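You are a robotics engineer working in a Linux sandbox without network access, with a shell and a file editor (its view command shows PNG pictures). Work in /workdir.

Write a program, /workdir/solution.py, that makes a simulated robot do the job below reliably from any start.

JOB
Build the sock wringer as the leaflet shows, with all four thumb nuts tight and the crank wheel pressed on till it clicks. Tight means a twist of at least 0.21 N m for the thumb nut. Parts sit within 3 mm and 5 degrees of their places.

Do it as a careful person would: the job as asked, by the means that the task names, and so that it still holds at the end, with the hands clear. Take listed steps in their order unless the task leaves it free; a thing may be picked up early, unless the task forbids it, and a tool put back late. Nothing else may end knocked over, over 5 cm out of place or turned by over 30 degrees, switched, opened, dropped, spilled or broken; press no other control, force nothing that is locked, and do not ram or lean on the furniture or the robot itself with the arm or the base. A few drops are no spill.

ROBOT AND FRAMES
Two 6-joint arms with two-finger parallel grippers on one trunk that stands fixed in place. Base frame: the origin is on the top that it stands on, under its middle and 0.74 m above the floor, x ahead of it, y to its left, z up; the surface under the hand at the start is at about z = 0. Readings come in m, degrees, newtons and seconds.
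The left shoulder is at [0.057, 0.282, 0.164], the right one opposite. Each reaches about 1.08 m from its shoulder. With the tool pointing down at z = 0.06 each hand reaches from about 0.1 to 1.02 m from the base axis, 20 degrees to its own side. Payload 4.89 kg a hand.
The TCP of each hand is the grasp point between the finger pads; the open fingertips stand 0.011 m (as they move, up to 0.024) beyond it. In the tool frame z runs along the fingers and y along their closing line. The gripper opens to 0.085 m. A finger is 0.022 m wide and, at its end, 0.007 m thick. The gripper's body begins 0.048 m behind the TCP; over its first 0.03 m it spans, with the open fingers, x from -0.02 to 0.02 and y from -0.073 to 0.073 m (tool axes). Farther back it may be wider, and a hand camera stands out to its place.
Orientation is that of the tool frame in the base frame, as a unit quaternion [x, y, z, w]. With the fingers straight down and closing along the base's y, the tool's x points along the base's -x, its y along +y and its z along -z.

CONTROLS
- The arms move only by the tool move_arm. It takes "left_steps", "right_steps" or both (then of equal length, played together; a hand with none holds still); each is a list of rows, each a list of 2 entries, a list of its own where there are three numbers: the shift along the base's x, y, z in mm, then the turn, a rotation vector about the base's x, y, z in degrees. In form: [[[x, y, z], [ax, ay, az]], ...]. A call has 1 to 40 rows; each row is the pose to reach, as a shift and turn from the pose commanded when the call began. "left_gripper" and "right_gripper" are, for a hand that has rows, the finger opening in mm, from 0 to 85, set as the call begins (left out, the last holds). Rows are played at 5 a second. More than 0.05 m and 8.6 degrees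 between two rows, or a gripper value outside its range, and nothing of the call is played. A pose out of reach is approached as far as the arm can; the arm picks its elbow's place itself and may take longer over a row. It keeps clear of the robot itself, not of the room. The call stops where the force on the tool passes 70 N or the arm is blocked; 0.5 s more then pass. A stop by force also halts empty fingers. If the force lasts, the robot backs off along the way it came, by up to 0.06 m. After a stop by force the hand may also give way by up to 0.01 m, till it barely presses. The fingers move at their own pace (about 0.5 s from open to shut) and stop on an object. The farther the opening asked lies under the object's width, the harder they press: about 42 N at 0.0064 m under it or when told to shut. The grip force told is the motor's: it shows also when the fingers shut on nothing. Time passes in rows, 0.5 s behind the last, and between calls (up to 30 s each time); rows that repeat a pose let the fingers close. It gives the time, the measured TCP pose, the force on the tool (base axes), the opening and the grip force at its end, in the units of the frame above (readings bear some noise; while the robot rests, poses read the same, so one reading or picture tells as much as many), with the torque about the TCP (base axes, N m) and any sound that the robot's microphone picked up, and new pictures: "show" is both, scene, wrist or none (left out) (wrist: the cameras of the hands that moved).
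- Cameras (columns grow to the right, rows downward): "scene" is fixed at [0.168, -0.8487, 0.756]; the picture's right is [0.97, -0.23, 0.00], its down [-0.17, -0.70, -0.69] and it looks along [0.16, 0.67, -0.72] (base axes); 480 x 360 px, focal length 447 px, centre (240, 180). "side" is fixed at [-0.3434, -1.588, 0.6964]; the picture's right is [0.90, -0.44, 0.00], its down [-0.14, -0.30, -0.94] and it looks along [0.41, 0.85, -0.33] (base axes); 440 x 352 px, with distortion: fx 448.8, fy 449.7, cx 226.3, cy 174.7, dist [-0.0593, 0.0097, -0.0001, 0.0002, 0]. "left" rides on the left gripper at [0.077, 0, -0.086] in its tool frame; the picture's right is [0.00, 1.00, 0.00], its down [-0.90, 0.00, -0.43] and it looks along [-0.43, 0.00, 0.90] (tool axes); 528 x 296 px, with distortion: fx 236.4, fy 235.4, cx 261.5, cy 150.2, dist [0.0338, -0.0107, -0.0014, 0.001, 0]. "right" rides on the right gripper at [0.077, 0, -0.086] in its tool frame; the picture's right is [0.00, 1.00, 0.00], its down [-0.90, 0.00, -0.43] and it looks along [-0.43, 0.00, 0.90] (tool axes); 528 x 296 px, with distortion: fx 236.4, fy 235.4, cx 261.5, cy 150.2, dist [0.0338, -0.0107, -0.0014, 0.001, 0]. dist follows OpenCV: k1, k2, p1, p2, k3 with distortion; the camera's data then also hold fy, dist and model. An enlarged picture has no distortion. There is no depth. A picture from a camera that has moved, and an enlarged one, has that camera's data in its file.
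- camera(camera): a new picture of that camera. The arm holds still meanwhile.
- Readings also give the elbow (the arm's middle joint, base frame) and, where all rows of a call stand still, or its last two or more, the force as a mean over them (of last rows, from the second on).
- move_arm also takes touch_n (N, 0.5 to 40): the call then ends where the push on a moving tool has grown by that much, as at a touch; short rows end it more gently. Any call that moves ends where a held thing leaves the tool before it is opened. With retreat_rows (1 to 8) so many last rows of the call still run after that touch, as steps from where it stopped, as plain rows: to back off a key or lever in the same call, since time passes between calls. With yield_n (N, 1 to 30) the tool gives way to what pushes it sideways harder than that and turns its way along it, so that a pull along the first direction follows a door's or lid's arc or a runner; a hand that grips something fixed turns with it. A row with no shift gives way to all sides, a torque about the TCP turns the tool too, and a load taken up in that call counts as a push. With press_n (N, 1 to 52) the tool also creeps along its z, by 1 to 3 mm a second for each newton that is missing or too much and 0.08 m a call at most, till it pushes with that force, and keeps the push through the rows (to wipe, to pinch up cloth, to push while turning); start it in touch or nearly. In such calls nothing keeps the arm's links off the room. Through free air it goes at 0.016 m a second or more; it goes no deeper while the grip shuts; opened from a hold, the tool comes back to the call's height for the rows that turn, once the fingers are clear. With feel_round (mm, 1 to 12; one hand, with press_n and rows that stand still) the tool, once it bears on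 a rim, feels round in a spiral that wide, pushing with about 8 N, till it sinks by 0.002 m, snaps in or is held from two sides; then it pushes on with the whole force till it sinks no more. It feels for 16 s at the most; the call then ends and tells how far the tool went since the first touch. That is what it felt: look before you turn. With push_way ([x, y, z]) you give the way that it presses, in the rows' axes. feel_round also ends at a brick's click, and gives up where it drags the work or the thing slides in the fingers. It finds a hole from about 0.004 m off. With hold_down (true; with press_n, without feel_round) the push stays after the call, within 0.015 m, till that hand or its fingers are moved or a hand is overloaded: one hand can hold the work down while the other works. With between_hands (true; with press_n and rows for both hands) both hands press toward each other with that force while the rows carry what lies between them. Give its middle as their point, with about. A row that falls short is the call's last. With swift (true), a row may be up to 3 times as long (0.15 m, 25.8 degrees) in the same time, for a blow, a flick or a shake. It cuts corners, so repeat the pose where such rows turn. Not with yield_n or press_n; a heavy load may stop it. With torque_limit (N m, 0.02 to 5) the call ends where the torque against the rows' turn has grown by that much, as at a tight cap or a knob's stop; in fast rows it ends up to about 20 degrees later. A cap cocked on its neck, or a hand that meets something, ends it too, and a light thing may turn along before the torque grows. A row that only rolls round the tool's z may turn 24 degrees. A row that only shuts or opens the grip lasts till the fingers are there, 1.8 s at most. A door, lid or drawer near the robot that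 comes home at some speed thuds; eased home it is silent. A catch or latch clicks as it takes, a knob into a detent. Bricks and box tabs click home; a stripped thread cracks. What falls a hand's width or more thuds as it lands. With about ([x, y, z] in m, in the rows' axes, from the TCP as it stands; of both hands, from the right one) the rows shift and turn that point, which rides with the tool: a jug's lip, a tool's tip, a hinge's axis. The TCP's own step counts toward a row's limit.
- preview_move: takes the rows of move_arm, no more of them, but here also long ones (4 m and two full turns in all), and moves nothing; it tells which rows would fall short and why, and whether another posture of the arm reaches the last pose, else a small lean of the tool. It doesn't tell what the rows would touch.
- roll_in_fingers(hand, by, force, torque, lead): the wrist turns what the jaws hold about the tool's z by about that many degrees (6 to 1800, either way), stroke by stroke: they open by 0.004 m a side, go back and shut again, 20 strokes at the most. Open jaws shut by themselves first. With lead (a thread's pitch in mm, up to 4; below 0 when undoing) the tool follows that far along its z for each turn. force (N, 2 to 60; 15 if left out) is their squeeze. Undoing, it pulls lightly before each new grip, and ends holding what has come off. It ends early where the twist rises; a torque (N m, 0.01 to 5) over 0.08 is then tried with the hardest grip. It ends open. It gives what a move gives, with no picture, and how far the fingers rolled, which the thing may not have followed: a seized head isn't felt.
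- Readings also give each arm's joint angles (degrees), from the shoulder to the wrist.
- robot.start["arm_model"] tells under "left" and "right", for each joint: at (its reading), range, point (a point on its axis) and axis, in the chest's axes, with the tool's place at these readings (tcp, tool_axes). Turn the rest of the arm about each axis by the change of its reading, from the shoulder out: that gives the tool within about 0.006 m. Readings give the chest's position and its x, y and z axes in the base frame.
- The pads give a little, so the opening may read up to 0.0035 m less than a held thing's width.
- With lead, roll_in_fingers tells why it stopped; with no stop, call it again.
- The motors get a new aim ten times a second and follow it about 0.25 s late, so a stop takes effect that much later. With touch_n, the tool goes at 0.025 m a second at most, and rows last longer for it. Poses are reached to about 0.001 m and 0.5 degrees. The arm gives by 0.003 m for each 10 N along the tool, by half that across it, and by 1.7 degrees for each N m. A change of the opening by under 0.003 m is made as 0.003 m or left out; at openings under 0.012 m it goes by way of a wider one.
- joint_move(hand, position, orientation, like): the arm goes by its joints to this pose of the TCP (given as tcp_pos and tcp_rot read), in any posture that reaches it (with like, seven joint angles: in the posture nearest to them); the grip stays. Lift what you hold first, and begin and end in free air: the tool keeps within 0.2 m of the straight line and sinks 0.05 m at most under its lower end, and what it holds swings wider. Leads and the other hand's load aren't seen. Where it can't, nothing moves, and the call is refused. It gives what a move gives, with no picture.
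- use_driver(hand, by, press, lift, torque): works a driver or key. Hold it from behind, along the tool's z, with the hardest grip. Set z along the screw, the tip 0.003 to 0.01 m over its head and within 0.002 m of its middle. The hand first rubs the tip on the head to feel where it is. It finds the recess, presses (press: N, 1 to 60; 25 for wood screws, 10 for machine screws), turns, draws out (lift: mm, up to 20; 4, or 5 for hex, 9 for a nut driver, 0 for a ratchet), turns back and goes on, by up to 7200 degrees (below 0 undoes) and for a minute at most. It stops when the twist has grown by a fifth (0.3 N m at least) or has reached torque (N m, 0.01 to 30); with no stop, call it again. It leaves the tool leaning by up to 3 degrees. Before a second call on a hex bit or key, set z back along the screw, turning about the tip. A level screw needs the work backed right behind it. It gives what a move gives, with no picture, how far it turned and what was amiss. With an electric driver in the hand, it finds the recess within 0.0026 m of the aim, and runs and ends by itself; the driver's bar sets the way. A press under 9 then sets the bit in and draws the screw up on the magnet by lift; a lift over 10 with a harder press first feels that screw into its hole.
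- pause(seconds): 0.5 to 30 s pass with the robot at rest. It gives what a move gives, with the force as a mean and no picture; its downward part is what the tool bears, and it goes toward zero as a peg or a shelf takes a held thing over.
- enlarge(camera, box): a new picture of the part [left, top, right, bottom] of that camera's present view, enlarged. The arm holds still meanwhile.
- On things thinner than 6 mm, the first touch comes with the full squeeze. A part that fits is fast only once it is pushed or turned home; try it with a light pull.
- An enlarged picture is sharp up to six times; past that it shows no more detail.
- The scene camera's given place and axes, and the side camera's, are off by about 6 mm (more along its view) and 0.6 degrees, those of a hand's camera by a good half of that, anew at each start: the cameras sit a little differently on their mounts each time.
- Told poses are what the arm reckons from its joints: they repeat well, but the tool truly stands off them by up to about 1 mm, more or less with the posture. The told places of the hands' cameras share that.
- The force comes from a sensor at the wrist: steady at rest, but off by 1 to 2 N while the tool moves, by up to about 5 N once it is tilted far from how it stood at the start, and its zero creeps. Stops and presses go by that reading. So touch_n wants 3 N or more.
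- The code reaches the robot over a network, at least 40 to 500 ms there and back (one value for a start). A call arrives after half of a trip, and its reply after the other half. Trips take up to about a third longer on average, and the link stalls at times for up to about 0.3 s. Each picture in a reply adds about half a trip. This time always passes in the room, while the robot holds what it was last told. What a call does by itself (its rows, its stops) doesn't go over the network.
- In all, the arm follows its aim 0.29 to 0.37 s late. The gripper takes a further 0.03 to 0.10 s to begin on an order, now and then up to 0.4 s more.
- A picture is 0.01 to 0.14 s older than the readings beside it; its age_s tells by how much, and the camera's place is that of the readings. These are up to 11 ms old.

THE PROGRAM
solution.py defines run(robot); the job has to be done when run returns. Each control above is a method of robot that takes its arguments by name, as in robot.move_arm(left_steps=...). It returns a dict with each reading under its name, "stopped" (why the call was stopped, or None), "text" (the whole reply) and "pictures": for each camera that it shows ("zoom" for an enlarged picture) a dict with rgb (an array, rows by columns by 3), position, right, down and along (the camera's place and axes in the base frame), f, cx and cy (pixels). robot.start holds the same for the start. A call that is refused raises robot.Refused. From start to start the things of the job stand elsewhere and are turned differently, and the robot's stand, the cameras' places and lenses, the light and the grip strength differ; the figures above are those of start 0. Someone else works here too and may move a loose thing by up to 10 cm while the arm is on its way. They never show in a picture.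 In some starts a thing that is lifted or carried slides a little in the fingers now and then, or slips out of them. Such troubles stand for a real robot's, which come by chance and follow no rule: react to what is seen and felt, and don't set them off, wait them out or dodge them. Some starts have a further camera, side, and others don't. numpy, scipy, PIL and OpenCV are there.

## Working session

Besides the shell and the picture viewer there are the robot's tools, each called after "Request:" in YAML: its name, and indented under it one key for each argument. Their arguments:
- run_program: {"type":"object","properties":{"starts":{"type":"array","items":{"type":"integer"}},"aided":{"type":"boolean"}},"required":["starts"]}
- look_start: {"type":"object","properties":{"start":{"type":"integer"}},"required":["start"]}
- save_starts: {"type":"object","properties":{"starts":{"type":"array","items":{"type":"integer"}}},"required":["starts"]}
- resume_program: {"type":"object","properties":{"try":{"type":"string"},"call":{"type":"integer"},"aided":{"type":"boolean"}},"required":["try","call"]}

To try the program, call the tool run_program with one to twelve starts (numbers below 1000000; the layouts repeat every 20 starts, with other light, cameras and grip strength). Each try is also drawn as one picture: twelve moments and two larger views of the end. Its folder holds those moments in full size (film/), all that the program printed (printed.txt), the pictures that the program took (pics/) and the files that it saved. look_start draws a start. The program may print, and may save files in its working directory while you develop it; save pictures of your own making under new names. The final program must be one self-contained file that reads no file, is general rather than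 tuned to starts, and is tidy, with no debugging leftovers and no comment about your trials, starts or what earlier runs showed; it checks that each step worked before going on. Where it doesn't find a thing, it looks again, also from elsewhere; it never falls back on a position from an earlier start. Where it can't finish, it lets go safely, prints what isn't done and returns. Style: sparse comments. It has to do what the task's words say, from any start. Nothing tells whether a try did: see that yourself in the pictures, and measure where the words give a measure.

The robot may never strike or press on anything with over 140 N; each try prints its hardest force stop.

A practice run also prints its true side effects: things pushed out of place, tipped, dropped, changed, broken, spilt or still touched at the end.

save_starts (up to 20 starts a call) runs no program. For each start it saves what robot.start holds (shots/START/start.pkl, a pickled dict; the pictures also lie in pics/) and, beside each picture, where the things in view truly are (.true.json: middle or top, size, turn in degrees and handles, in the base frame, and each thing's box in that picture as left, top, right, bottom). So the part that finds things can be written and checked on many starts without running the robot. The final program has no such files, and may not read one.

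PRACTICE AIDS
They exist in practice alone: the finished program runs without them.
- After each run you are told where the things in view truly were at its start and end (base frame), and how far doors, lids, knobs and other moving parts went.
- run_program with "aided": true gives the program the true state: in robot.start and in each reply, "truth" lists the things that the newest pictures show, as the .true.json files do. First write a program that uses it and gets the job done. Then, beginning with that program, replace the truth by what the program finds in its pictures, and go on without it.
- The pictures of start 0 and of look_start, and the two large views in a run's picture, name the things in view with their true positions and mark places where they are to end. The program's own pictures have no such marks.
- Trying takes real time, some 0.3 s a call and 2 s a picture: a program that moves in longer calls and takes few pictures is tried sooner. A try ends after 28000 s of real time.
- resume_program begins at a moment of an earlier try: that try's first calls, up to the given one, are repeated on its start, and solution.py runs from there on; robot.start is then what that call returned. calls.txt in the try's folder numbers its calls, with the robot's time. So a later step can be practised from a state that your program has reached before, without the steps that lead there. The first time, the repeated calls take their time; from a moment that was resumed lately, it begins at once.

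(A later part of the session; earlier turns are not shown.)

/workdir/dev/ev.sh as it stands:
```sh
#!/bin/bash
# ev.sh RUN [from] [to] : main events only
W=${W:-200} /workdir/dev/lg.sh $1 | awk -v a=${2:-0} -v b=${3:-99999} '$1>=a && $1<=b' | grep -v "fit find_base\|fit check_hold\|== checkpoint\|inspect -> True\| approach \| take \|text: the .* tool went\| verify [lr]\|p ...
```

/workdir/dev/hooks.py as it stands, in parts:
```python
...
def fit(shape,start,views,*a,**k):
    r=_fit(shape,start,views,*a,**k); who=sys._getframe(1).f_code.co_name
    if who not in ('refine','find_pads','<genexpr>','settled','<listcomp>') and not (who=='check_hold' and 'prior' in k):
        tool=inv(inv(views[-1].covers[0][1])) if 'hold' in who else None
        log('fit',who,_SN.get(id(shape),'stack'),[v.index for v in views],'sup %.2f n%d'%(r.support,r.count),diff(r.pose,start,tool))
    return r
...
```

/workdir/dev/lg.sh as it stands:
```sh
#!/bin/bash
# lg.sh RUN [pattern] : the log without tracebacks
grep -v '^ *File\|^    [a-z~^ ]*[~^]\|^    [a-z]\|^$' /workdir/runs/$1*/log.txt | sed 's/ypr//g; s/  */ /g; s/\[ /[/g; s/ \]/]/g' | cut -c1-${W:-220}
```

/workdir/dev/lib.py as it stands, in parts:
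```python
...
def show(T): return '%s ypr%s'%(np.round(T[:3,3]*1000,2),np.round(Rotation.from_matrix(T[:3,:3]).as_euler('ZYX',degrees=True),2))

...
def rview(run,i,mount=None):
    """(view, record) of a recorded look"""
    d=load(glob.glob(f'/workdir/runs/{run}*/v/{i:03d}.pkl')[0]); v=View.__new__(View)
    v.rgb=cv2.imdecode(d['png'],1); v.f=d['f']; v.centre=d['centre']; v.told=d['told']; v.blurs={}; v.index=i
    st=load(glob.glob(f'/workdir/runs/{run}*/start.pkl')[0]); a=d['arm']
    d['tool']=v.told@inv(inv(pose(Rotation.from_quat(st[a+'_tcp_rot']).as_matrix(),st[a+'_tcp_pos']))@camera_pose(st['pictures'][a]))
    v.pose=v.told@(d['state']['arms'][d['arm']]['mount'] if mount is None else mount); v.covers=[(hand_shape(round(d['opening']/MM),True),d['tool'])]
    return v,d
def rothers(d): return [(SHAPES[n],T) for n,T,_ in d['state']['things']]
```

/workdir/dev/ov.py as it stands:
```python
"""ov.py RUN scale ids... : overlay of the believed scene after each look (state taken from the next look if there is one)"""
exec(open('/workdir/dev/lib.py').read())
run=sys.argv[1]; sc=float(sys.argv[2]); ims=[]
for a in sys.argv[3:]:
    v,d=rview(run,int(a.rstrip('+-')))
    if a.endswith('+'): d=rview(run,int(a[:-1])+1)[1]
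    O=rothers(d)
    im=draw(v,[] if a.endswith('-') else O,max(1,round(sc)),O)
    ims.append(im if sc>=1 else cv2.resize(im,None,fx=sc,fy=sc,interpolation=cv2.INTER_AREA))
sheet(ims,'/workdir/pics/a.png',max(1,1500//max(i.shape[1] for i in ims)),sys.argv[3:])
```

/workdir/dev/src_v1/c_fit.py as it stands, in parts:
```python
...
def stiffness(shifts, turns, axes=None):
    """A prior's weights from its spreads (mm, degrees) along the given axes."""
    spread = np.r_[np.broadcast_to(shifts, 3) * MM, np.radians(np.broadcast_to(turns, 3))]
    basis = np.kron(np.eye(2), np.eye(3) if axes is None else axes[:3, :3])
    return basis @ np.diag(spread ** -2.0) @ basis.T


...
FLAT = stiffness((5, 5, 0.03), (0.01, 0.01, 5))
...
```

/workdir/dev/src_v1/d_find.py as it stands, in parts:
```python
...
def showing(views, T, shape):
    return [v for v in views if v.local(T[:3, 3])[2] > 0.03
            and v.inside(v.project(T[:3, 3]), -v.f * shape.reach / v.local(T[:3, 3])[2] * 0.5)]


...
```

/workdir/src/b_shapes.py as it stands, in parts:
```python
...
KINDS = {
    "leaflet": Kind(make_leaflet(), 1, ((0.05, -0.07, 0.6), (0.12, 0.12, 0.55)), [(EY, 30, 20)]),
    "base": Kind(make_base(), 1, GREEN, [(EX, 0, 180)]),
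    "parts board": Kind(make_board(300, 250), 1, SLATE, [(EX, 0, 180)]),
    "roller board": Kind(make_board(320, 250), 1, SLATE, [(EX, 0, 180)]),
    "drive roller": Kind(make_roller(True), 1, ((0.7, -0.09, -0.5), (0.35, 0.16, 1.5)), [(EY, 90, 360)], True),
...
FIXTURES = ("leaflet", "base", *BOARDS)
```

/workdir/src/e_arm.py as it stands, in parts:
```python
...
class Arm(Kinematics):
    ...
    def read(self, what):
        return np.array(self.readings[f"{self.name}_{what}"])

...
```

```bash
cd /workdir && W=250 dev/ev.sh 029_start35 | grep -v "touch_n\|hold d\|sight_base\|_gripper" | cut -c1-260 | head -120
```

```text
 48 44.6 detect leaflet [3] 0.2s [Fit(0.53/0.66 n131 [599. -137.3 129.1] [0.1 30. 0.])]
 48 44.6 detect base [4, 5, 6, 7] 2.4s [Fit(0.39/0.90 n1115 [365.6 -112.3 -0.] [-3.2 0. -0.])]
 48 44.6 detect parts board [4, 5, 6, 7] 1.7s [Fit(0.43/0.46 n209 [364.9 -433.5 4.] [0.1 0. 0.])]
 48 44.6 detect roller board [4, 5, 6, 7] 1.7s [Fit(0.36/0.72 n290 [353.5 155.6 4.] [0.2 -0. -0.])]
 48 44.6 detect drive roller [4, 5, 6, 7] 1.0s [Fit(0.70/0.98 n277 [289.1 -424. 25.2] [173.4 86.9 -96.5])]
 48 44.6 detect lower roller [4, 5, 6, 7] 1.1s [Fit(0.81/0.82 n137 [221.2 -423.1 26.6] [1.7 86.6 91.7])]
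 48 44.6 detect bridge [4, 5, 6, 7] 2.0s [Fit(0.75/0.96 n474 [376.5 -423.9 11.8] [-90.1 0.1 -0.6])]
 48 44.6 detect tray [4, 5, 6, 7] 4.7s [Fit(0.86/0.84 n193 [476.1 -384.2 11.4] [-89.9 0.7 -3.4])]
 48 44.6 detect block [4, 5, 6, 7] 10.2s [Fit(0.47/0.87 n367 [472.7 43.5 26.5] [60.4 0.7 0.2]), Fit(0.59/0.79 n331 [485.6 160.6 33.9] [45. 0.1 0.]), Fit(0.38/0.91 n261 [449.7 267.6 29.1] [-90.8 0.2 -0.1]), Fit(0.32/0.86 n279 [264.7 303.9 14.4] [-87.4
 48 44.6 detect crank [4, 5, 6, 7] 37.3s [Fit(0.70/0.81 n212 [481.8 -495. 24.4] [-171.4 -0.3 0.2])]
 48 44.6 detect nut [4, 5, 6, 7] 2.4s [Fit(0.82/0.87 n83 [64.7 250.1 7.2] [-0.2 -0.1 -2.]), Fit(0.56/0.88 n260 [390.4 63.9 14.8] [0.1 1.5 0.4]), Fit(0.50/0.90 n143 [225.3 123.9 16.7] [-0.3 -9.1 -8.6]), Fit(0.49/0.88 n142 [224.9 185.1 20.] [-3.8 -8.3 
 48 44.6 detect spring [4, 5, 6, 7] 2.0s [Fit(0.49/0.68 n210 [385.9 295.7 10.8] [5.4 72.9 98.6]), Fit(0.46/0.60 n128 [198.8 294.1 5.1] [-5.2 1. -0.1]), Fit(0.38/0.60 n155 [311.4 228. 20.] [157.9 88.9 -114.7]), Fit(0.39/0.52 n172 [304.2 127.4 16.2] [0
 48 44.6 detect plate [4, 5, 6, 7] 12.5s [Fit(0.56/0.89 n226 [404.1 137.9 10.3] [-65.7 0.5 -8.3]), Fit(0.54/0.72 n312 [346.7 94.9 12.3] [-90. -0.7 4.4])]
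 48 44.6 search .. ..
 48 44.6 advance tray ..
 48 44.6 choose -> [tray[475.8 -384. 13.] [-90.1 0. -0.], Move(right w56 o68 rel68 drop0 cost0.66 final lean0 at [365.6 -112.3 21.] [-3.2 0. -0.])] 0.1s
 57 88.7 refine inspect tray [8, 9] Fit(0.89/0.95 n180 [477.2 -383.8 13.9] [-89.9 0.3 -2.7]) d[1.44 0.19 0.88] r[0.3 2.71 0.14]
 57 88.7 choose -> [tray[477.2 -383.9 13.] [-90. 0. -0.], Move(right w56 o68 rel68 drop0 cost0.66 final lean0 at [365.6 -112.3 21.] [-3.2 0. -0.])] 0.1s
 63 100.6 put Move(right w56 o68 rel68 drop0 cost0.66 final lean0 at [365.6 -112.3 21.] [-3.2 0. -0.])
 64 104.3 > move_arm right 23 {} p [430. -205.7 189.6] F [0.1, -0.3, -0.3] M [0.04, 0.01, 0.0] o 0.0517 0.0 | row 15 (right): the held thing left the tool (M)
 64 104.3 !! travel right [365.3 -112.4 174.5] [176.6 0.1 -179.8] stopped in row 15 (right hand): the held thing left the tool; the commanded pose is now the measured one
 64 104.3 !! put Blocked stopped in row 15 (right hand): the held thing left the tool; the commanded pose is now the measured one
 64 104.3 !! advance Blocked stopped in row 15 (right hand): the held thing left the tool; the commanded pose is now the measured one
 64 104.3 recover .
 64 104.3 put_back right
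 84 127.4 refine update tray [10, 11] Fit(0.38/0.00 n132 [479.7 -384.1 12.5] [-89.7 1.8 6.3]) d[2.03 0.13 2.11] r[1.76 -6.08 -0.14]
 84 127.4 refine update block [10] Fit(0.75/0.99 n176 [448.4 268.7 27.8] [-88. 0.2 -0.5]) d[-1.68 0.67 1.26] r[0.22 0.52 2.97]
 84 127.4 refine update nut [10] Fit(0.73/0.98 n83 [387.4 64.6 16.8] [0. -0.1 0.7]) d[-3.1 0.55 1.26] r[0.7 -0.09 0.02]
 84 127.4 refine update plate [10] Fit(0.87/0.95 n98 [343.4 96.1 13.3] [-90. 0.9 1.7]) d[-3.12 1.22 0.29] r[0.9 -1.67 -0.11]
 84 127.4 detect tray [10, 11] 2.3s [Fit(0.62/0.81 n197 [447.2 -220. 12.2] [-41.9 1.3 -0.9])]
 84 127.4 advance tray ..
 84 127.4 choose -> [tray[447.2 -220. 12.2] [-41.9 1.3 -0.9], Move(right w56 o68 rel68 drop0 cost0.55 final lean0 at [363.4 -112.9 21.] [-3.6 0. -0.])] 0.1s
 92 140.1 refine inspect tray [12, 13] Fit(0.94/0.89 n172 [448.3 -219.9 14.5] [-42.3 6.2 6.8]) d[1.13 0.17 2.26] r[9.04 -1.54 -0.86]
 92 140.1 choose -> [tray[448.3 -219.9 14.5] [-42.3 6.2 6.8], Move(right w56 o68 rel68 drop0 cost0.65 final lean0 at [363.4 -112.9 21.] [-3.6 0. -0.])] 0.1s
 99 162.1 put Move(right w56 o68 rel68 drop0 cost0.65 final lean0 at [363.4 -112.9 21.] [-3.6 0. -0.])
 124 192.7 refine verify tray [18] Fit(0.99/0.78 n76 [363.8 -112.3 21.4] [-3.5 0.6 0.]) d[-0.2 0.79 0.37] r[0.05 0.61 -0.05]
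 124 192.7 advance block ..
 124 192.7 choose -> [block[450. 268. 26.5] [-90.9 0. -0.], Move(left w18 o30 rel30 drop0 cost0.64 final lean0 at [284.1 -108.3 34.5] [-93.4 0. 0.])] 0.5s
 133 208.1 refine inspect block [19, 20] Fit(0.89/0.73 n284 [449.8 266.9 26.7] [-88. -0.2 0.]) d[-0.22 -1.12 0.18] r[-0.15 -0.04 2.88]
 133 208.1 choose -> [block[449.8 266.9 26.5] [-88.1 -0. 0.], Move(left w18 o30 rel30 drop0 cost0.63 final lean0 at [284.1 -108.3 34.5] [-93.4 0. 0.])] 0.1s
 139 219.8 put Move(left w18 o30 rel30 drop0 cost0.63 final lean0 at [284.1 -108.3 34.5] [-93.4 0. 0.])
 158 248.8 refine verify block [23] Fit(0.91/0.58 n88 [284.7 -110.7 35.] [-93.7 -0.2 0.1]) d[0.29 -0.62 0.49] r[-0.17 -0.11 -0.2]
 158 248.8 advance block ..
 158 248.8 choose -> [block[472.8 43.5 26.5] [60.4 0. 0.], Move(left w18 o30 rel30 drop0 cost0.70 final lean0 at [444.1 -119.9 34.5] [86.5 0. 0.])] 0.3s
 166 257.6 refine inspect block [24, 25] Fit(0.85/0.66 n302 [473.4 41.2 27.2] [60.2 0.3 -0.]) d[0.58 -2.39 0.66] r[-0.23 0.11 -0.17]
 166 257.6 choose -> [block[473.4 41. 26.5] [60.2 -0. -0.], Move(left w18 o30 rel30 drop0 cost0.70 final lean0 at [444.1 -119.9 34.5] [86.5 0. 0.])] 0.1s
 172 269.4 put Move(left w18 o30 rel30 drop0 cost0.70 final lean0 at [444.1 -119.9 34.5] [86.5 0. 0.])
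 186 293.4 > move_arm left 3 {'press_n': 7, 'push_way': [-0.0, -0.0, -1.0], 'feel_round': 2} p [445.3 -120.1 92.7] F [-0.5, -1.3, 0.1] M [0.18, -0.06, 0.01] o 0.018 42.3 | 
 192 302.0 refine verify block [28] Fit(0.91/0.79 n92 [444.3 -120. 35.1] [86.5 0.1 -0.1]) d[0.07 -0.36 0.61] r[-0.13 -0.1 -0.06]
 192 302.0 advance lower roller ..
 192 302.0 choose -> [lower roller[220.9 -423.7 25.9] [-89.9 90. 0.], Move(right w36 o48 rel48 drop0 cost2.48 final lean4 at [364.4 -114.8 46.] [86.5 67.5 90.])] 2.0s
 201 318.4 refine inspect lower roller [29, 30] Fit(0.81/0.82 n216 [223.1 -423.8 26.6] [165. 87.4 -104.9]) d[2.18 -0.09 0.7] r[0.67 2.51 -0.19]
 201 318.4 choose -> [lower roller[222.9 -424. 25.9] [90. 90. -180.], Move(right w36 o48 rel48 drop0 cost2.27 final lean4 at [364.4 -114.8 46.] [86.5 67.5 90.])] 1.5s
 207 331.5 put Move(right w36 o48 rel48 drop0 cost2.27 final lean4 at [364.4 -114.8 46.] [86.5 67.5 90.])
 236 367.3 advance block ..
 236 367.3 choose -> [block[485.6 160.6 33.9] [45. 0.1 0.], Move(left w18 o30 rel30 drop0 cost0.44 final lean0 at [284.3 -108.1 71.6] [-93.6 0. 0.])] 0.2s
 245 381.0 refine inspect block [36, 37] Fit(0.51/0.86 n266 [490.4 163.5 26.6] [45. -0.5 0.3]) d[4.72 2.94 -7.34] r[0.57 -0.16 0.02]
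 245 381.0 refine inspect block [36, 37] Fit(0.87/0.85 n264 [491.3 164.4 26.6] [45. -0.1 0.2]) d[5.66 3.86 -7.31] r[0.23 -0.01 -0.05]
 245 381.0 choose -> [block[491.4 164.4 26.5] [45. -0. 0.], Move(left w18 o30 rel30 drop0 cost0.44 final lean0 at [284.3 -108.1 71.6] [-93.6 0. 0.])] 0.1s
 252 394.7 put Move(left w18 o30 rel30 drop0 cost0.44 final lean0 at [284.3 -108.1 71.6] [-93.6 0. 0.])
 270 423.4 refine verify block [40] Fit(0.87/0.60 n105 [284.1 -109.9 72.4] [-93.8 0.1 0.1]) d[-0.17 -0.1 0.94] r[0.07 -0.08 -0.25]
 270 423.4 advance block ..
 270 423.4 choose -> [block[264.7 303.9 14.4] [-87.4 -7.8 0.3], Move(right w18 o30 rel30 drop0 cost2.33 final lean0 at [443.9 -119.6 71.5] [-93.5 0. 0.])] 0.1s
 275 437.2 !! travel right [263.4 320.6 136.3] [-87.4 -7.8 -179.7] no clear way was found
 275 437.2 !! advance Blocked no clear way was found
 275 437.2 recover .
 292 454.1 refine update block [43] Fit(0.09/0.42 n90 [263.8 304.3 14.5] [-86.9 -8.2 2.2]) d[-0.87 0.32 0.06] r[-0.27 -1.89 0.71]
 292 454.1 refine update spring [43] Fit(0.36/0.13 n66 [200.3 289.9 8.3] [1. -12.1 -9.6]) d[0.53 -1.69 0.32] r[-9.45 -12.11 0.02]
 292 454.1 detect block [42, 43] 5.7s [Fit(0.37/0.77 n225 [266.8 293. 19.8] [-86.4 -1.6 -11.])]
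 292 454.1 detect spring [42, 43] 0.5s [Fit(0.83/0.07 n42 [203. 288.9 7.8] [-0.1 2.8 -0.9])]
 292 454.1 advance block ..
 292 454.1 choose -> [block[266.8 293. 19.8] [-86.4 -1.6 -11.], Move(left w18 o30 rel30 drop0 cost0.82 final lean0 at [443.1 -118. 71.5] [-93.4 -0. 0.])] 0.1s
 300 471.7 refine inspect block [44, 45] Fit(0.27/0.69 n269 [267.6 292.5 19.6] [-84.3 -0. -4.9]) d[0.74 -0.54 -0.18] r[2.01 -6. 2.14]
 300 471.7 refine inspect block [44, 45] Fit(0.49/0.75 n326 [267.4 291.4 22.7] [-88.3 -4.3 -0.1]) d[0.56 -1.57 2.93] r[-2.27 -11.02 -1.33]
 300 471.7 choose -> [block[267.4 291.4 22.7] [-88.3 -4.3 -0.1], Move(left w18 o30 rel30 drop0 cost0.91 final lean0 at [443.1 -118. 71.5] [-93.4 -0. 0.])] 0.1s
 307 485.5 put Move(left w18 o30 rel30 drop0 cost0.91 final lean0 at [443.1 -118. 71.5] [-93.4 -0. 0.])
 321 512.5 > move_arm left 3 {'press_n': 7, 'push_way': [-0.0, -0.0, -1.0], 'feel_round': 2} p [443.9 -119.5 91.1] F [0.7, -2.7, 0.1] M [0.33, 0.01, -0.01] o 0.018 38.8 | row 3 (left): it sank and bears again, or is held from two sides (M)
 327 519.2 refine verify block [48] Fit(0.94/0.76 n79 [443.4 -118.6 72.3] [-93.4 1.1 0.7]) d[-0.82 1.18 0.68] r[1.03 -0.74 -0.03]
 327 519.2 advance drive roller ..
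 327 519.2 crank_effort -> inf 0.3s
 327 519.2 crank_effort -> 3.2896606441233263 0.5s
 327 519.2 choose -> [drive roller[289.3 -423.7 25.9] [90. 90. 180.], Move(right w36 o48 rel48 drop0 cost0.95 final lean0 at [364.3 -115. 83.1] [-93.4 82.5 90.])] 0.9s
 336 537.0 refine inspect drive roller [49, 50] Fit(0.78/0.99 n246 [290.8 -425.4 26.5] [-172.9 86.5 -83.1]) d[1.57 -1.63 0.59] r[-0.42 3.44 0.18]
 336 537.0 choose -> [drive roller[290.8 -425.2 25.9] [90.2 90. 180.], Move(right w36 o48 rel48 drop0 cost0.94 final lean0 at [364.3 -115. 83.1] [-93.4 82.5 90.])] 0.8s
 343 551.1 put Move(right w36 o48 rel48 drop0 cost0.94 final lean0 at [364.3 -115. 83.1] [-93.4 82.5 90.])
 372 585.2 refine verify drive roller [55] Fit(0.77/1.00 n135 [364.2 -113.2 82.6] [-93.3 80.7 90.5]) d[0.63 -0.16 -0.27] r[-1.84 0.05 -0.08]
 372 585.2 advance plate ..
 372 585.2 choose -> [plate[346.5 94.8 13.] [-89.9 -0. -0.], Move(left w80 o85 rel85 drop0 cost0.70 final lean0 at [283.7 -107.9 94.9] [-93.7 0. 0.])] 0.4s
 379 599.2 refine inspect plate [56, 57] Fit(0.88/0.95 n199 [346.5 94.3 12.3] [-90.1 -0.4 1.2]) d[0.05 -0.5 -0.71] r[-0.41 -1.2 -0.18]
 379 599.2 choose -> [plate[346.2 94.3 13.] [-90. -0. -0.], Move(left w80 o85 rel85 drop0 cost0.70 final lean0 at [283.7 -107.9 94.9] [-93.7 0. 0.])] 0.3s
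 385 610.7 put Move(left w80 o85 rel85 drop0 cost0.70 final lean0 at [283.7 -107.9 94.9] [-93.7 0. 0.])
 395 628.9 > move_arm left 3 {'press_n': 7, 'push_way': [-0.0, -0.0, -1.0], 'feel_round': 2} p [285.6 -109.6 106.9] F [1.3, -1.0, 1.5] M [0.1, 0.17, 0.02] o 0.0801 38.7 | row 3 (left): it sank and bears again, or is held from two sides (M)
 400 635.4 refine verify plate [60] Fit(0.95/1.00 n76 [286.1 -109.8 94.3] [-93.8 0.9 2.9]) d[1.23 -0.23 -0.75] r[0.69 -2.91 -0.25]
 400 635.4 advance plate ..
 400 635.4 choose -> [plate[404.1 137.9 10.3] [-65.7 0.5 -8.3], Move(left w80 o85 rel85 drop0 cost5.02 stage lean0 at [460. 420. 5.] [0. 0. 0.])] 1.7s
 406 644.9 refine inspect plate [61, 62] Fit(0.94/0.91 n199 [406.3 134.7 12.6] [-65.6 0.3 1.3]) d[2.22 -3.12 2.3] r[3.74 -8.92 0.02]
 406 644.9 choose -> [plate[406.2 134.6 13.] [-65.7 0. 0.], Move(left w80 o85 rel85 drop0 cost0.74 final lean0 at [444.6 -119.6 95.1] [-93.6 0. 0.])] 0.2s
 412 656.5 put Move(left w80 o85 rel85 drop0 cost0.74 final lean0 at [444.6 -119.6 95.1] [-93.6 0. 0.])
 428 679.3 refine verify plate [65] Fit(0.92/1.00 n74 [445.6 -119.4 94.6] [-93.7 -0.4 3.4]) d[0.98 0.22 -0.35] r[-0.61 -3.32 -0.07]
 428 679.3 advance spring ..
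 428 679.3 choose -> [spring[304.2 127.5 16.] [0. 0. -0.], Move(left w18 o30 rel30 drop0 cost0.22 final lean0 at [283.1 -138.4 108.] [-3.7 0. 0.])] 1.2s
 436 689.5 refine inspect spring [66, 67] Fit(0.90/0.50 n114 [306. 124.6 15.8] [1.2 0.3 0.6]) d[1.8 -2.84 -0.17] r[0.6 0.28 1.19]
 436 689.5 choose -> [spring[306.1 124.6 16.] [0. 0. 0.], Move(left w18 o30 rel30 drop0 cost0.22 final lean0 at [283.1 -138.4 108.] [-3.7 0. 0.])] 0.2s
 443 703.1 put Move(left w18 o30 rel30 drop0 cost0.22 final lean0 at [283.1 -138.4 108.] [-3.7 0. 0.])
 456 726.3 > move_arm left 3 {'press_n': 7, 'push_way': [-0.0, -0.0, -1.0], 'feel_round': 4} p [283. -138.3 127.] F [0.0, -1.3, 1.4] M [0.21, 0.03, 0.02] o 0.0163 31.0 | row 3 (left): it sank and bears again, or is held from two sides (M)
 462 732.6 refine verify spring [70] Fit(0.86/0.97 n39 [282.5 -139.8 107.] [-3.4 0.2 -0.1]) d[-0.06 -1.09 -1.01] r[-0.07 0.22 -3.37]
 462 732.6 advance spring ..
 462 732.6 choose -> [spring[311.4 228. 20.] [92.7 89.5 180.], Move(left w18 o30 rel30 drop0 cost7.46 stage lean30 at [460. 420. 8.] [90. 0. 0.])] 7.9s
 468 750.7 refine inspect spring [71, 72] Fit(0.41/0.50 n110 [312.5 227. 17.3] [-79.5 76.9 10.4]) d[1.16 -1.05 -2.63] r[-13.25 -2.68 -2.49]
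 468 750.7 refine inspect spring [71, 72] Fit(0.41/0.50 n110 [312.5 227. 17.3] [-79.5 76.9 10.4]) d[1.16 -1.05 -2.63] r[-13.25 -2.68 -2.49]
 468 750.7 choose -> .. 3.0s
 468 750.7 advance spring ..
 468 750.7 choose -> [spring[385.9 295.7 10.8] [87.2 87.5 180.], Move(left w18 o30 rel30 drop0 cost7.71 stage lean30 at [440. 300. 8.] [90. 0. 180.])] 7.6s
 475 775.0 refine inspect spring [73, 74] Fit(0.81/0.69 n141 [388.4 297. 8.5] [-170.2 87.8 -76.3]) d[2.42 1.33 -2.3] r[-2.9 2.36 -1.05]
 475 775.0 choose -> .. 0.6s
 475 775.0 advance spring ..
 475 775.0 choose -> .. 5.6s
 475 775.0 recover .
 492 795.7 refine update nut [75, 76] Fit(0.75/0.94 n166 [387.3 64.4 17.8] [-1.2 -0.1 0.5]) d[-3.25 0.32 2.27] r[0.5 -0.07 -1.16]
 492 795.7 refine update spring [75, 76] Fit(0.78/0.93 n142 [386.2 297.9 8.6] [23.4 86.6 117.3]) d[-2.18 0.96 -0.34] r[1.36 -3.15 0.28]
```

```bash
cd /workdir && grep -h "pads d" runs/01[89]*/log.txt runs/02[19]*/log.txt | cut -c1-120; python3 dev/ov.py 029_start35 1 6+ 7+; python3 -c "
from PIL import Image
print(Image.open('/workdir/pics/a.png').size)"
```

```text
   4    3.1 pads d[-1.53  4.01  2.26] r[0.11 0.12 0.12] 0.77
   8    8.3 pads d[-1.89  3.68  2.65] r[-0.1   0.22  0.2 ] 0.92
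   4    3.0 pads d[ 0.89 -0.53  3.95] r[ 0.63  0.1  -0.08] 0.92
   8    7.4 pads d[-1.39  0.13  4.36] r[0.24 0.15 0.25] 0.88
   4    2.9 pads d[ 0.56  1.5  -0.28] r[-0.08 -0.19 -0.17] 0.81
   8    7.7 pads d[ 0.46 -1.39 -2.64] r[-0.2  -0.34  0.22] 0.9
   4    2.9 pads d[-0.79  2.25  7.63] r[-0.58 -0.11  0.13] 0.87
   8    7.1 pads d[-0.35  2.4   2.72] r[0.37 0.16 0.13] 0.84
   4    2.8 pads d[-0.23  0.    0.47] r[-0.05 -0.11 -0.32] 0.92
   8    7.1 pads d[-4.12 -0.87 -6.38] r[-0.23 -0.11 -0.27] 0.94
   4    3.0 pads d[ 0.84 -0.46  4.01] r[ 0.61  0.12 -0.1 ] 0.92
   8    7.4 pads d[-1.38  0.21  4.4 ] r[0.24 0.14 0.26] 0.88
   4    2.9 pads d[ 0.46  1.5  -0.28] r[-0.08 -0.19 -0.18] 0.81
   8    7.7 pads d[ 0.37 -1.53 -2.59] r[-0.2  -0.33  0.22] 0.9
   4    2.9 pads d[-0.78  2.25  7.63] r[-0.58 -0.11  0.13] 0.87
   8    7.0 pads d[-0.21  2.42  2.74] r[0.38 0.14 0.14] 0.85
   4    2.8 pads d[ 0.57 -3.85  3.95] r[ 0.14 -0.16 -0.09] 0.91
   8    6.8 pads d[1.57 1.18 3.66] r[ 0.18 -0.03 -0.33] 0.93
   4    3.6 pads d[ 0.02  2.75 -4.65] r[-0.45  0.05 -0.13] 0.92
   8    9.1 pads d[ 1.71 -1.91  0.29] r[0.14 0.23 0.21] 0.91
   4    3.0 pads d[-2.28  0.56 -6.75] r[-0.28  0.22  0.23] 0.79
   8    7.6 pads d[-3.3  -3.13 -2.16] r[-0.07  0.09 -0.22] 0.9
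   4    2.9 pads d[1.43 0.68 4.04] r[-0.11  0.18 -0.02] 0.88
   8    7.0 pads d[-0.76 -2.05  4.49] r[ 0.15 -0.18  0.11] 0.91
(1446, 1114)
```

View /workdir/pics/a.png

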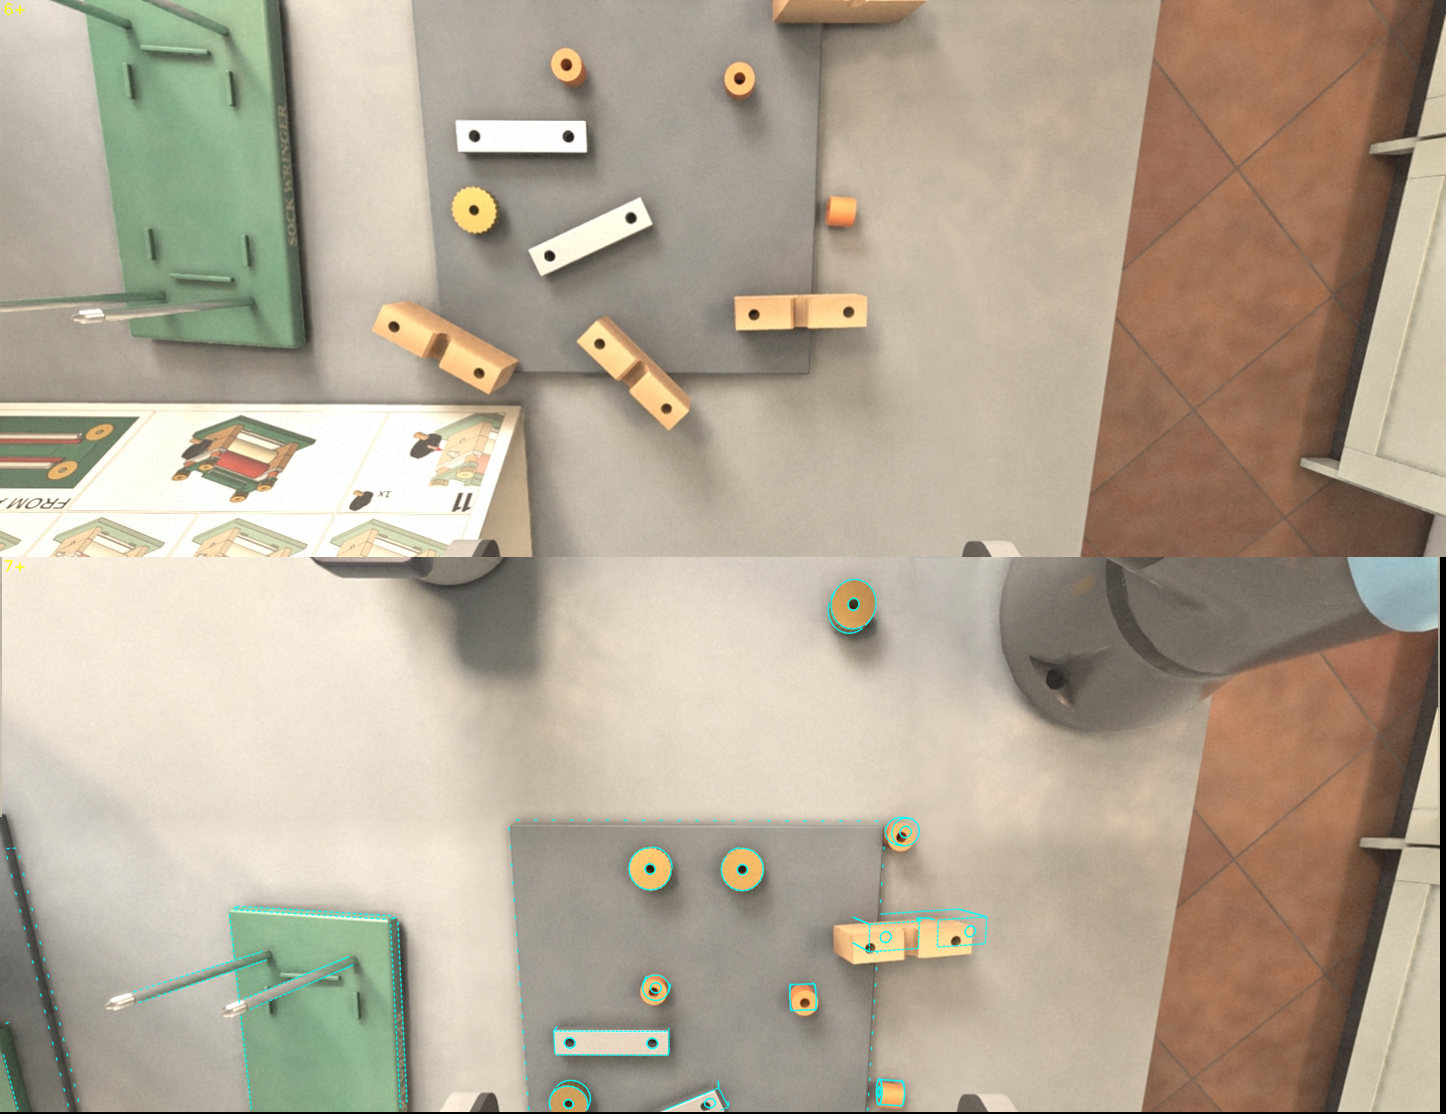

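```bash
cd /workdir && cat > dev/t40.py <<'E'
exec(open('/workdir/dev/lib.py').read())
run=sys.argv[1]; ids=[int(a) for a in sys.argv[2:]]
V=[rview(run,i) for i in ids]; d=rview(run,8)[1]
O=rothers(d)
for v,r in V: print(v.index,r['arm'],show(r['tool']),show(v.pose),v.f,r['state']['readings'][r['arm']+'_joint angles'])
for (n,T,_),o in zip(d['state']['things'],O):
    if n=='leaflet': continue
    kind=KINDS[n]; others=[x for x in O if x is not o]; line=n+' '+show(T)
    for v,_ in V:
        if showing([v],T,kind.shape):
            g=0.0 if n in FIXTURES else None
            start=T
            f=fit(kind.shape,start,[v],others,(6,4,2.5,1.5,1,0.6),FLAT if n in FIXTURES else stiffness((5,5,0.03),(3,3,5)))
            line+='  | %d %.2f %s'%(v.index,f.support,np.round((f.pose-T)[:2,3]*1000,1))
    print(line)
E
python3 dev/t40.py 029_start35 4 5 6 7; python3 dev/t40.py 029_start38 4 5 6 7
```

```text
4 right [ 476.78 -399.8   350.09] ypr[179.87 -11.88 179.93] [ 418.55 -402.08  456.59] ypr[ 89.71  -0.28 166.11] 665.5 [-14.2, -5.7, 0.0, 92.8, 75.6, 92.9, -13.8]
5 right [386.96 -99.69 350.28] ypr[ 179.98  -11.89 -179.87] [ 328.76 -101.76  456.8 ] ypr[ 89.86  -0.09 166.12] 671.6 [24.7, -1.8, 0.0, 89.3, 76.6, 85.2, 24.2]
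6 left [477.4  219.4  349.75] ypr[-179.89  -12.03 -179.93] [416.56 216.49 451.68] ypr[ 90.36   0.04 166.49] 657.9 [7.9, 0.2, 0.0, 87.1, 75.4, 88.3, 7.8]
7 left [247.2  169.69 349.65] ypr[-179.9   -12.03 -179.93] [186.36 166.79 451.58] ypr[ 90.35   0.03 166.49] 652.9 [23.5, -23.4, 0.0, 105.9, 71.5, 85.1, 23.1]
base [ 365.62 -112.33   -0.  ] ypr[-3.24  0.   -0.  ]  | 4 0.67 [-1.8 -0.5]  | 5 0.41 [-0.3 -1.4]  | 6 0.67 [0.9 0.1]  | 7 0.67 [ 0.2 -0.8]
parts board [ 364.9  -433.46    4.  ] ypr[0.09 0.   0.  ]  | 4 0.52 [0. 0.]  | 5 0.40 [0.5 0.1]  | 7 0.47 [ 0.9 -0.3]
roller board [353.48 155.65   4.  ] ypr[ 0.19 -0.   -0.  ]  | 4 0.47 [3.7 1.1]  | 5 0.61 [0.4 0.9]  | 6 0.43 [0.9 0.1]  | 7 0.68 [-0.3 -0.2]
drive roller [ 289.27 -423.73   25.87] ypr[ 90.01  90.   180.  ]  | 4 0.71 [ 0.1 -0.1]  | 5 0.77 [-0.3  0.4]
lower roller [ 220.89 -423.68   25.87] ypr[-89.93  90.     0.  ]  | 5 0.78 [0.  0.1]
bridge [ 376.59 -423.72   13.  ] ypr[-90.03  -0.    -0.  ]  | 4 0.74 [ 0.1 -0.2]  | 5 0.67 [-0.1  0.7]
tray [ 475.8  -383.99   13.  ] ypr[-90.08   0.    -0.  ]  | 4 0.96 [-0.2  0. ]  | 5 0.87 [-0.3  0.3]
block [472.78  43.55  26.5 ] ypr[60.38  0.    0.  ]  | 4 0.75 [0.1 0.3]  | 5 0.64 [-0.4 -0.4]  | 6 0.80 [ 2.9 -1.4]
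block [485.65 160.55  33.93] ypr[45.03  0.07  0.01]  | 5 0.77 [-0.2 -0. ]  | 6 0.45 [1.5 1.4]
block [450.03 268.    26.5 ] ypr[-90.92   0.    -0.  ]  | 5 0.72 [-1.4  2. ]  | 6 0.49 [0.3 0. ]
block [264.69 303.95  14.44] ypr[-87.37  -7.82   0.26]  | 5 0.66 [-0.1  0.1]  | 6 0.62 [ 1.7 -9.6]  | 7 0.18 [ 0.5 -0. ]
crank [ 481.36 -493.62   26.  ] ypr[-171.2   -0.    -0. ]  | 4 0.68 [ 0.6 -1. ]  | 5 0.76 [-0.2  0.1]
nut [ 64.75 250.19   7.5 ] ypr[ 0. -0. -0.]  | 7 0.82 [ 0.  -0.1]
nut [390.55  64.04  15.5 ] ypr[0. 0. 0.]  | 4 0.48 [-0.8 -1.1]  | 5 0.76 [-3.1  1.1]  | 6 0.77 [0.1 0.1]  | 7 0.81 [-0.4  0.1]
nut [224.31 124.85  15.5 ] ypr[ 0. -0. -0.]  | 5 0.74 [-3.2  1.7]  | 7 0.80 [ 0.1 -0.1]
nut [224.31 184.96  15.5 ] ypr[ 0. -0.  0.]  | 5 0.74 [-3.3  1.7]  | 7 0.84 [-0.1 -0.1]
spring [385.94 295.67  10.76] ypr[ 87.17  87.5  180.  ]  | 5 0.77 [ 0.  -0.1]  | 6 0.60 [ 3.4 -0.5]  | 7 0.64 [ 2.3 -0.4]
spring [199.81 291.54   8.  ] ypr[ 0. -0. -0.]  | 5 0.78 [-0. -0.]  | 7 0.34 [3.7 1.5]
spring [311.37 228.02  19.96] ypr[ 92.66  89.54 180.  ]  | 5 0.54 [-0.1  0. ]  | 6 0.33 [2.4 0.5]  | 7 0.30 [0.2 0.8]
spring [304.23 127.46  16.  ] ypr[ 0.  0. -0.]  | 5 0.81 [-0.   0.1]  | 6 0.83 [ 3.5 -1.6]  | 7 0.36 [-0.5  0.1]
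plate [404.06 137.86  10.34] ypr[-65.74   0.54  -8.32]  | 5 0.56 [-0.7 -0.3]  | 6 0.89 [ 1.8 -3.9]  | 7 0.71 [ 1.7 -3.4]
plate [346.49  94.83  13.  ] ypr[-89.93  -0.    -0.  ]  | 5 0.86 [-3.2  1.5]  | 6 0.79 [0.1 0.2]  | 7 0.83 [-0.2 -0.2]
4 right [ 477.29 -399.29  350.23] ypr[179.98 -11.89 179.9 ] [ 421.51 -397.97  446.13] ypr[ 89.99  -0.23 166.32] 664.9 [-14.2, -5.6, 0.0, 92.6, 75.5, 92.8, -13.9]
5 right [387.16 -99.91 350.3 ] ypr[-179.98  -12.02  179.94] [331.6  -98.57 446.33] ypr[ 90.04  -0.19 166.45] 664.9 [24.5, -1.8, 0.0, 89.3, 76.5, 85.0, 24.0]
6 left [476.86 220.35 349.11] ypr[-179.75  -11.78 -180.  ] [418.27 219.03 444.95] ypr[ 90.03   0.2  166.5 ] 658.9 [7.8, -0.1, 0.0, 87.5, 75.8, 88.3, 7.9]
7 left [247.38 170.73 348.92] ypr[-179.74  -11.77 -179.98] [188.77 169.43 444.75] ypr[ 90.04   0.21 166.49] 658.9 [23.5, -23.6, 0.0, 106.1, 71.6, 85.3, 23.3]
base [ 344.75 -132.79   -0.  ] ypr[-86.47  -0.     0.  ]  | 4 0.80 [ 0.6 -0.4]  | 5 0.60 [-0.7 -0. ]  | 6 0.73 [-0.   0.4]  | 7 0.68 [-0.5 -0.9]
parts board [345.12 155.36   4.  ] ypr[-0. -0.  0.]  | 5 0.75 [0.4 1.6]  | 6 0.66 [0.1 0. ]  | 7 0.85 [-0.1  0. ]
roller board [ 347.37 -432.67    4.  ] ypr[0.05 0.   0.  ]  | 4 0.55 [ 1.2 -0.5]  | 5 0.48 [3.  0.1]  | 7 0.64 [-0.  -0.4]
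drive roller [ 290.01 -422.65   25.9 ] ypr[ 89.92  90.   180.  ]  | 4 0.75 [ 1.3 -0.2]  | 5 0.83 [-0.   0.3]
lower roller [ 222.15 -422.49   25.88] ypr[-90.1  90.   -0. ]  | 5 0.87 [0. 0.]
bridge [ 378.57 -422.87   13.  ] ypr[-90.05  -0.     0.  ]  | 4 0.73 [ 0.1 -0.7]  | 5 0.71 [-1.4  0.5]
tray [ 477.54 -383.2    13.  ] ypr[-90.19   0.     0.  ]  | 4 0.99 [-0.2 -0. ]  | 5 0.85 [-1.  -0.3]
block [462.06 182.42  26.5 ] ypr[-17.   0.   0.]  | 5 0.87 [0.5 1.4]  | 6 0.91 [ 0.2 -0.3]
block [445.16 236.21  26.5 ] ypr[0.08 0.   0.  ]  | 5 0.86 [0.4 1.8]  | 6 0.91 [0.2 0.1]
block [445.08 128.41  26.5 ] ypr[0.06 0.   0.  ]  | 5 0.85 [0.3 1.4]  | 6 0.88 [ 0.1 -0.1]
block [429.15  54.8   26.5 ] ypr[34.46  0.    0.  ]  | 4 0.88 [0.9 1.4]  | 5 0.82 [-0.1  0.8]  | 6 0.87 [ 0.1 -0.5]
crank [80.37 32.32 17.72] ypr[12.06  8.6   2.21]  | 7 0.32 [ 0.  -0.1]
nut [ 55.3  208.16   7.5 ] ypr[ 0. -0. -0.]  | 7 0.84 [ 0.1 -0.1]
nut [223.21  66.42  15.5 ] ypr[-0. -0. -0.]  | 5 0.76 [-0.2  0.3]  | 7 0.86 [ 0.1 -1.1]
nut [223.84 245.28  17.74] ypr[-139.47    3.67    0.  ]  | 5 0.73 [0. 0.]  | 7 0.79 [-0.4 -0.6]
spring [290.94 291.43  10.92] ypr[75.62 30.65  0.  ]  | 5 0.76 [-0.1  2.2]  | 6 0.84 [ 0.1 -0. ]  | 7 0.88 [ 0.1 -0.1]
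spring [369.59 293.79   8.84] ypr[ 92.55  90.   180.  ]  | 5 0.79 [0.1 1.4]  | 6 0.61 [0.1 0.2]  | 7 0.63 [-0.3 -0. ]
spring [310.35 213.21  16.  ] ypr[ 0. -0. -0.]  | 5 0.88 [-0.2  1.8]  | 6 0.88 [ 0.1 -0. ]  | 7 0.86 [-0.1 -0. ]
spring [304.35 175.23  16.  ] ypr[-0. -0.  0.]  | 5 0.88 [-0.2  1.7]  | 6 0.85 [0.2 0. ]  | 7 0.92 [-0.1  0. ]
plate [345.22 215.27  13.  ] ypr[-90.04  -0.     0.  ]  | 5 0.92 [0.  1.6]  | 6 0.78 [ 0.3 -0. ]  | 7 0.92 [-0.1 -0. ]
plate [345.14  95.51  13.  ] ypr[-90.11   0.     0.  ]  | 5 0.90 [0.  1.1]  | 6 0.72 [0.3 0. ]  | 7 0.88 [-0.1 -0.2]
```

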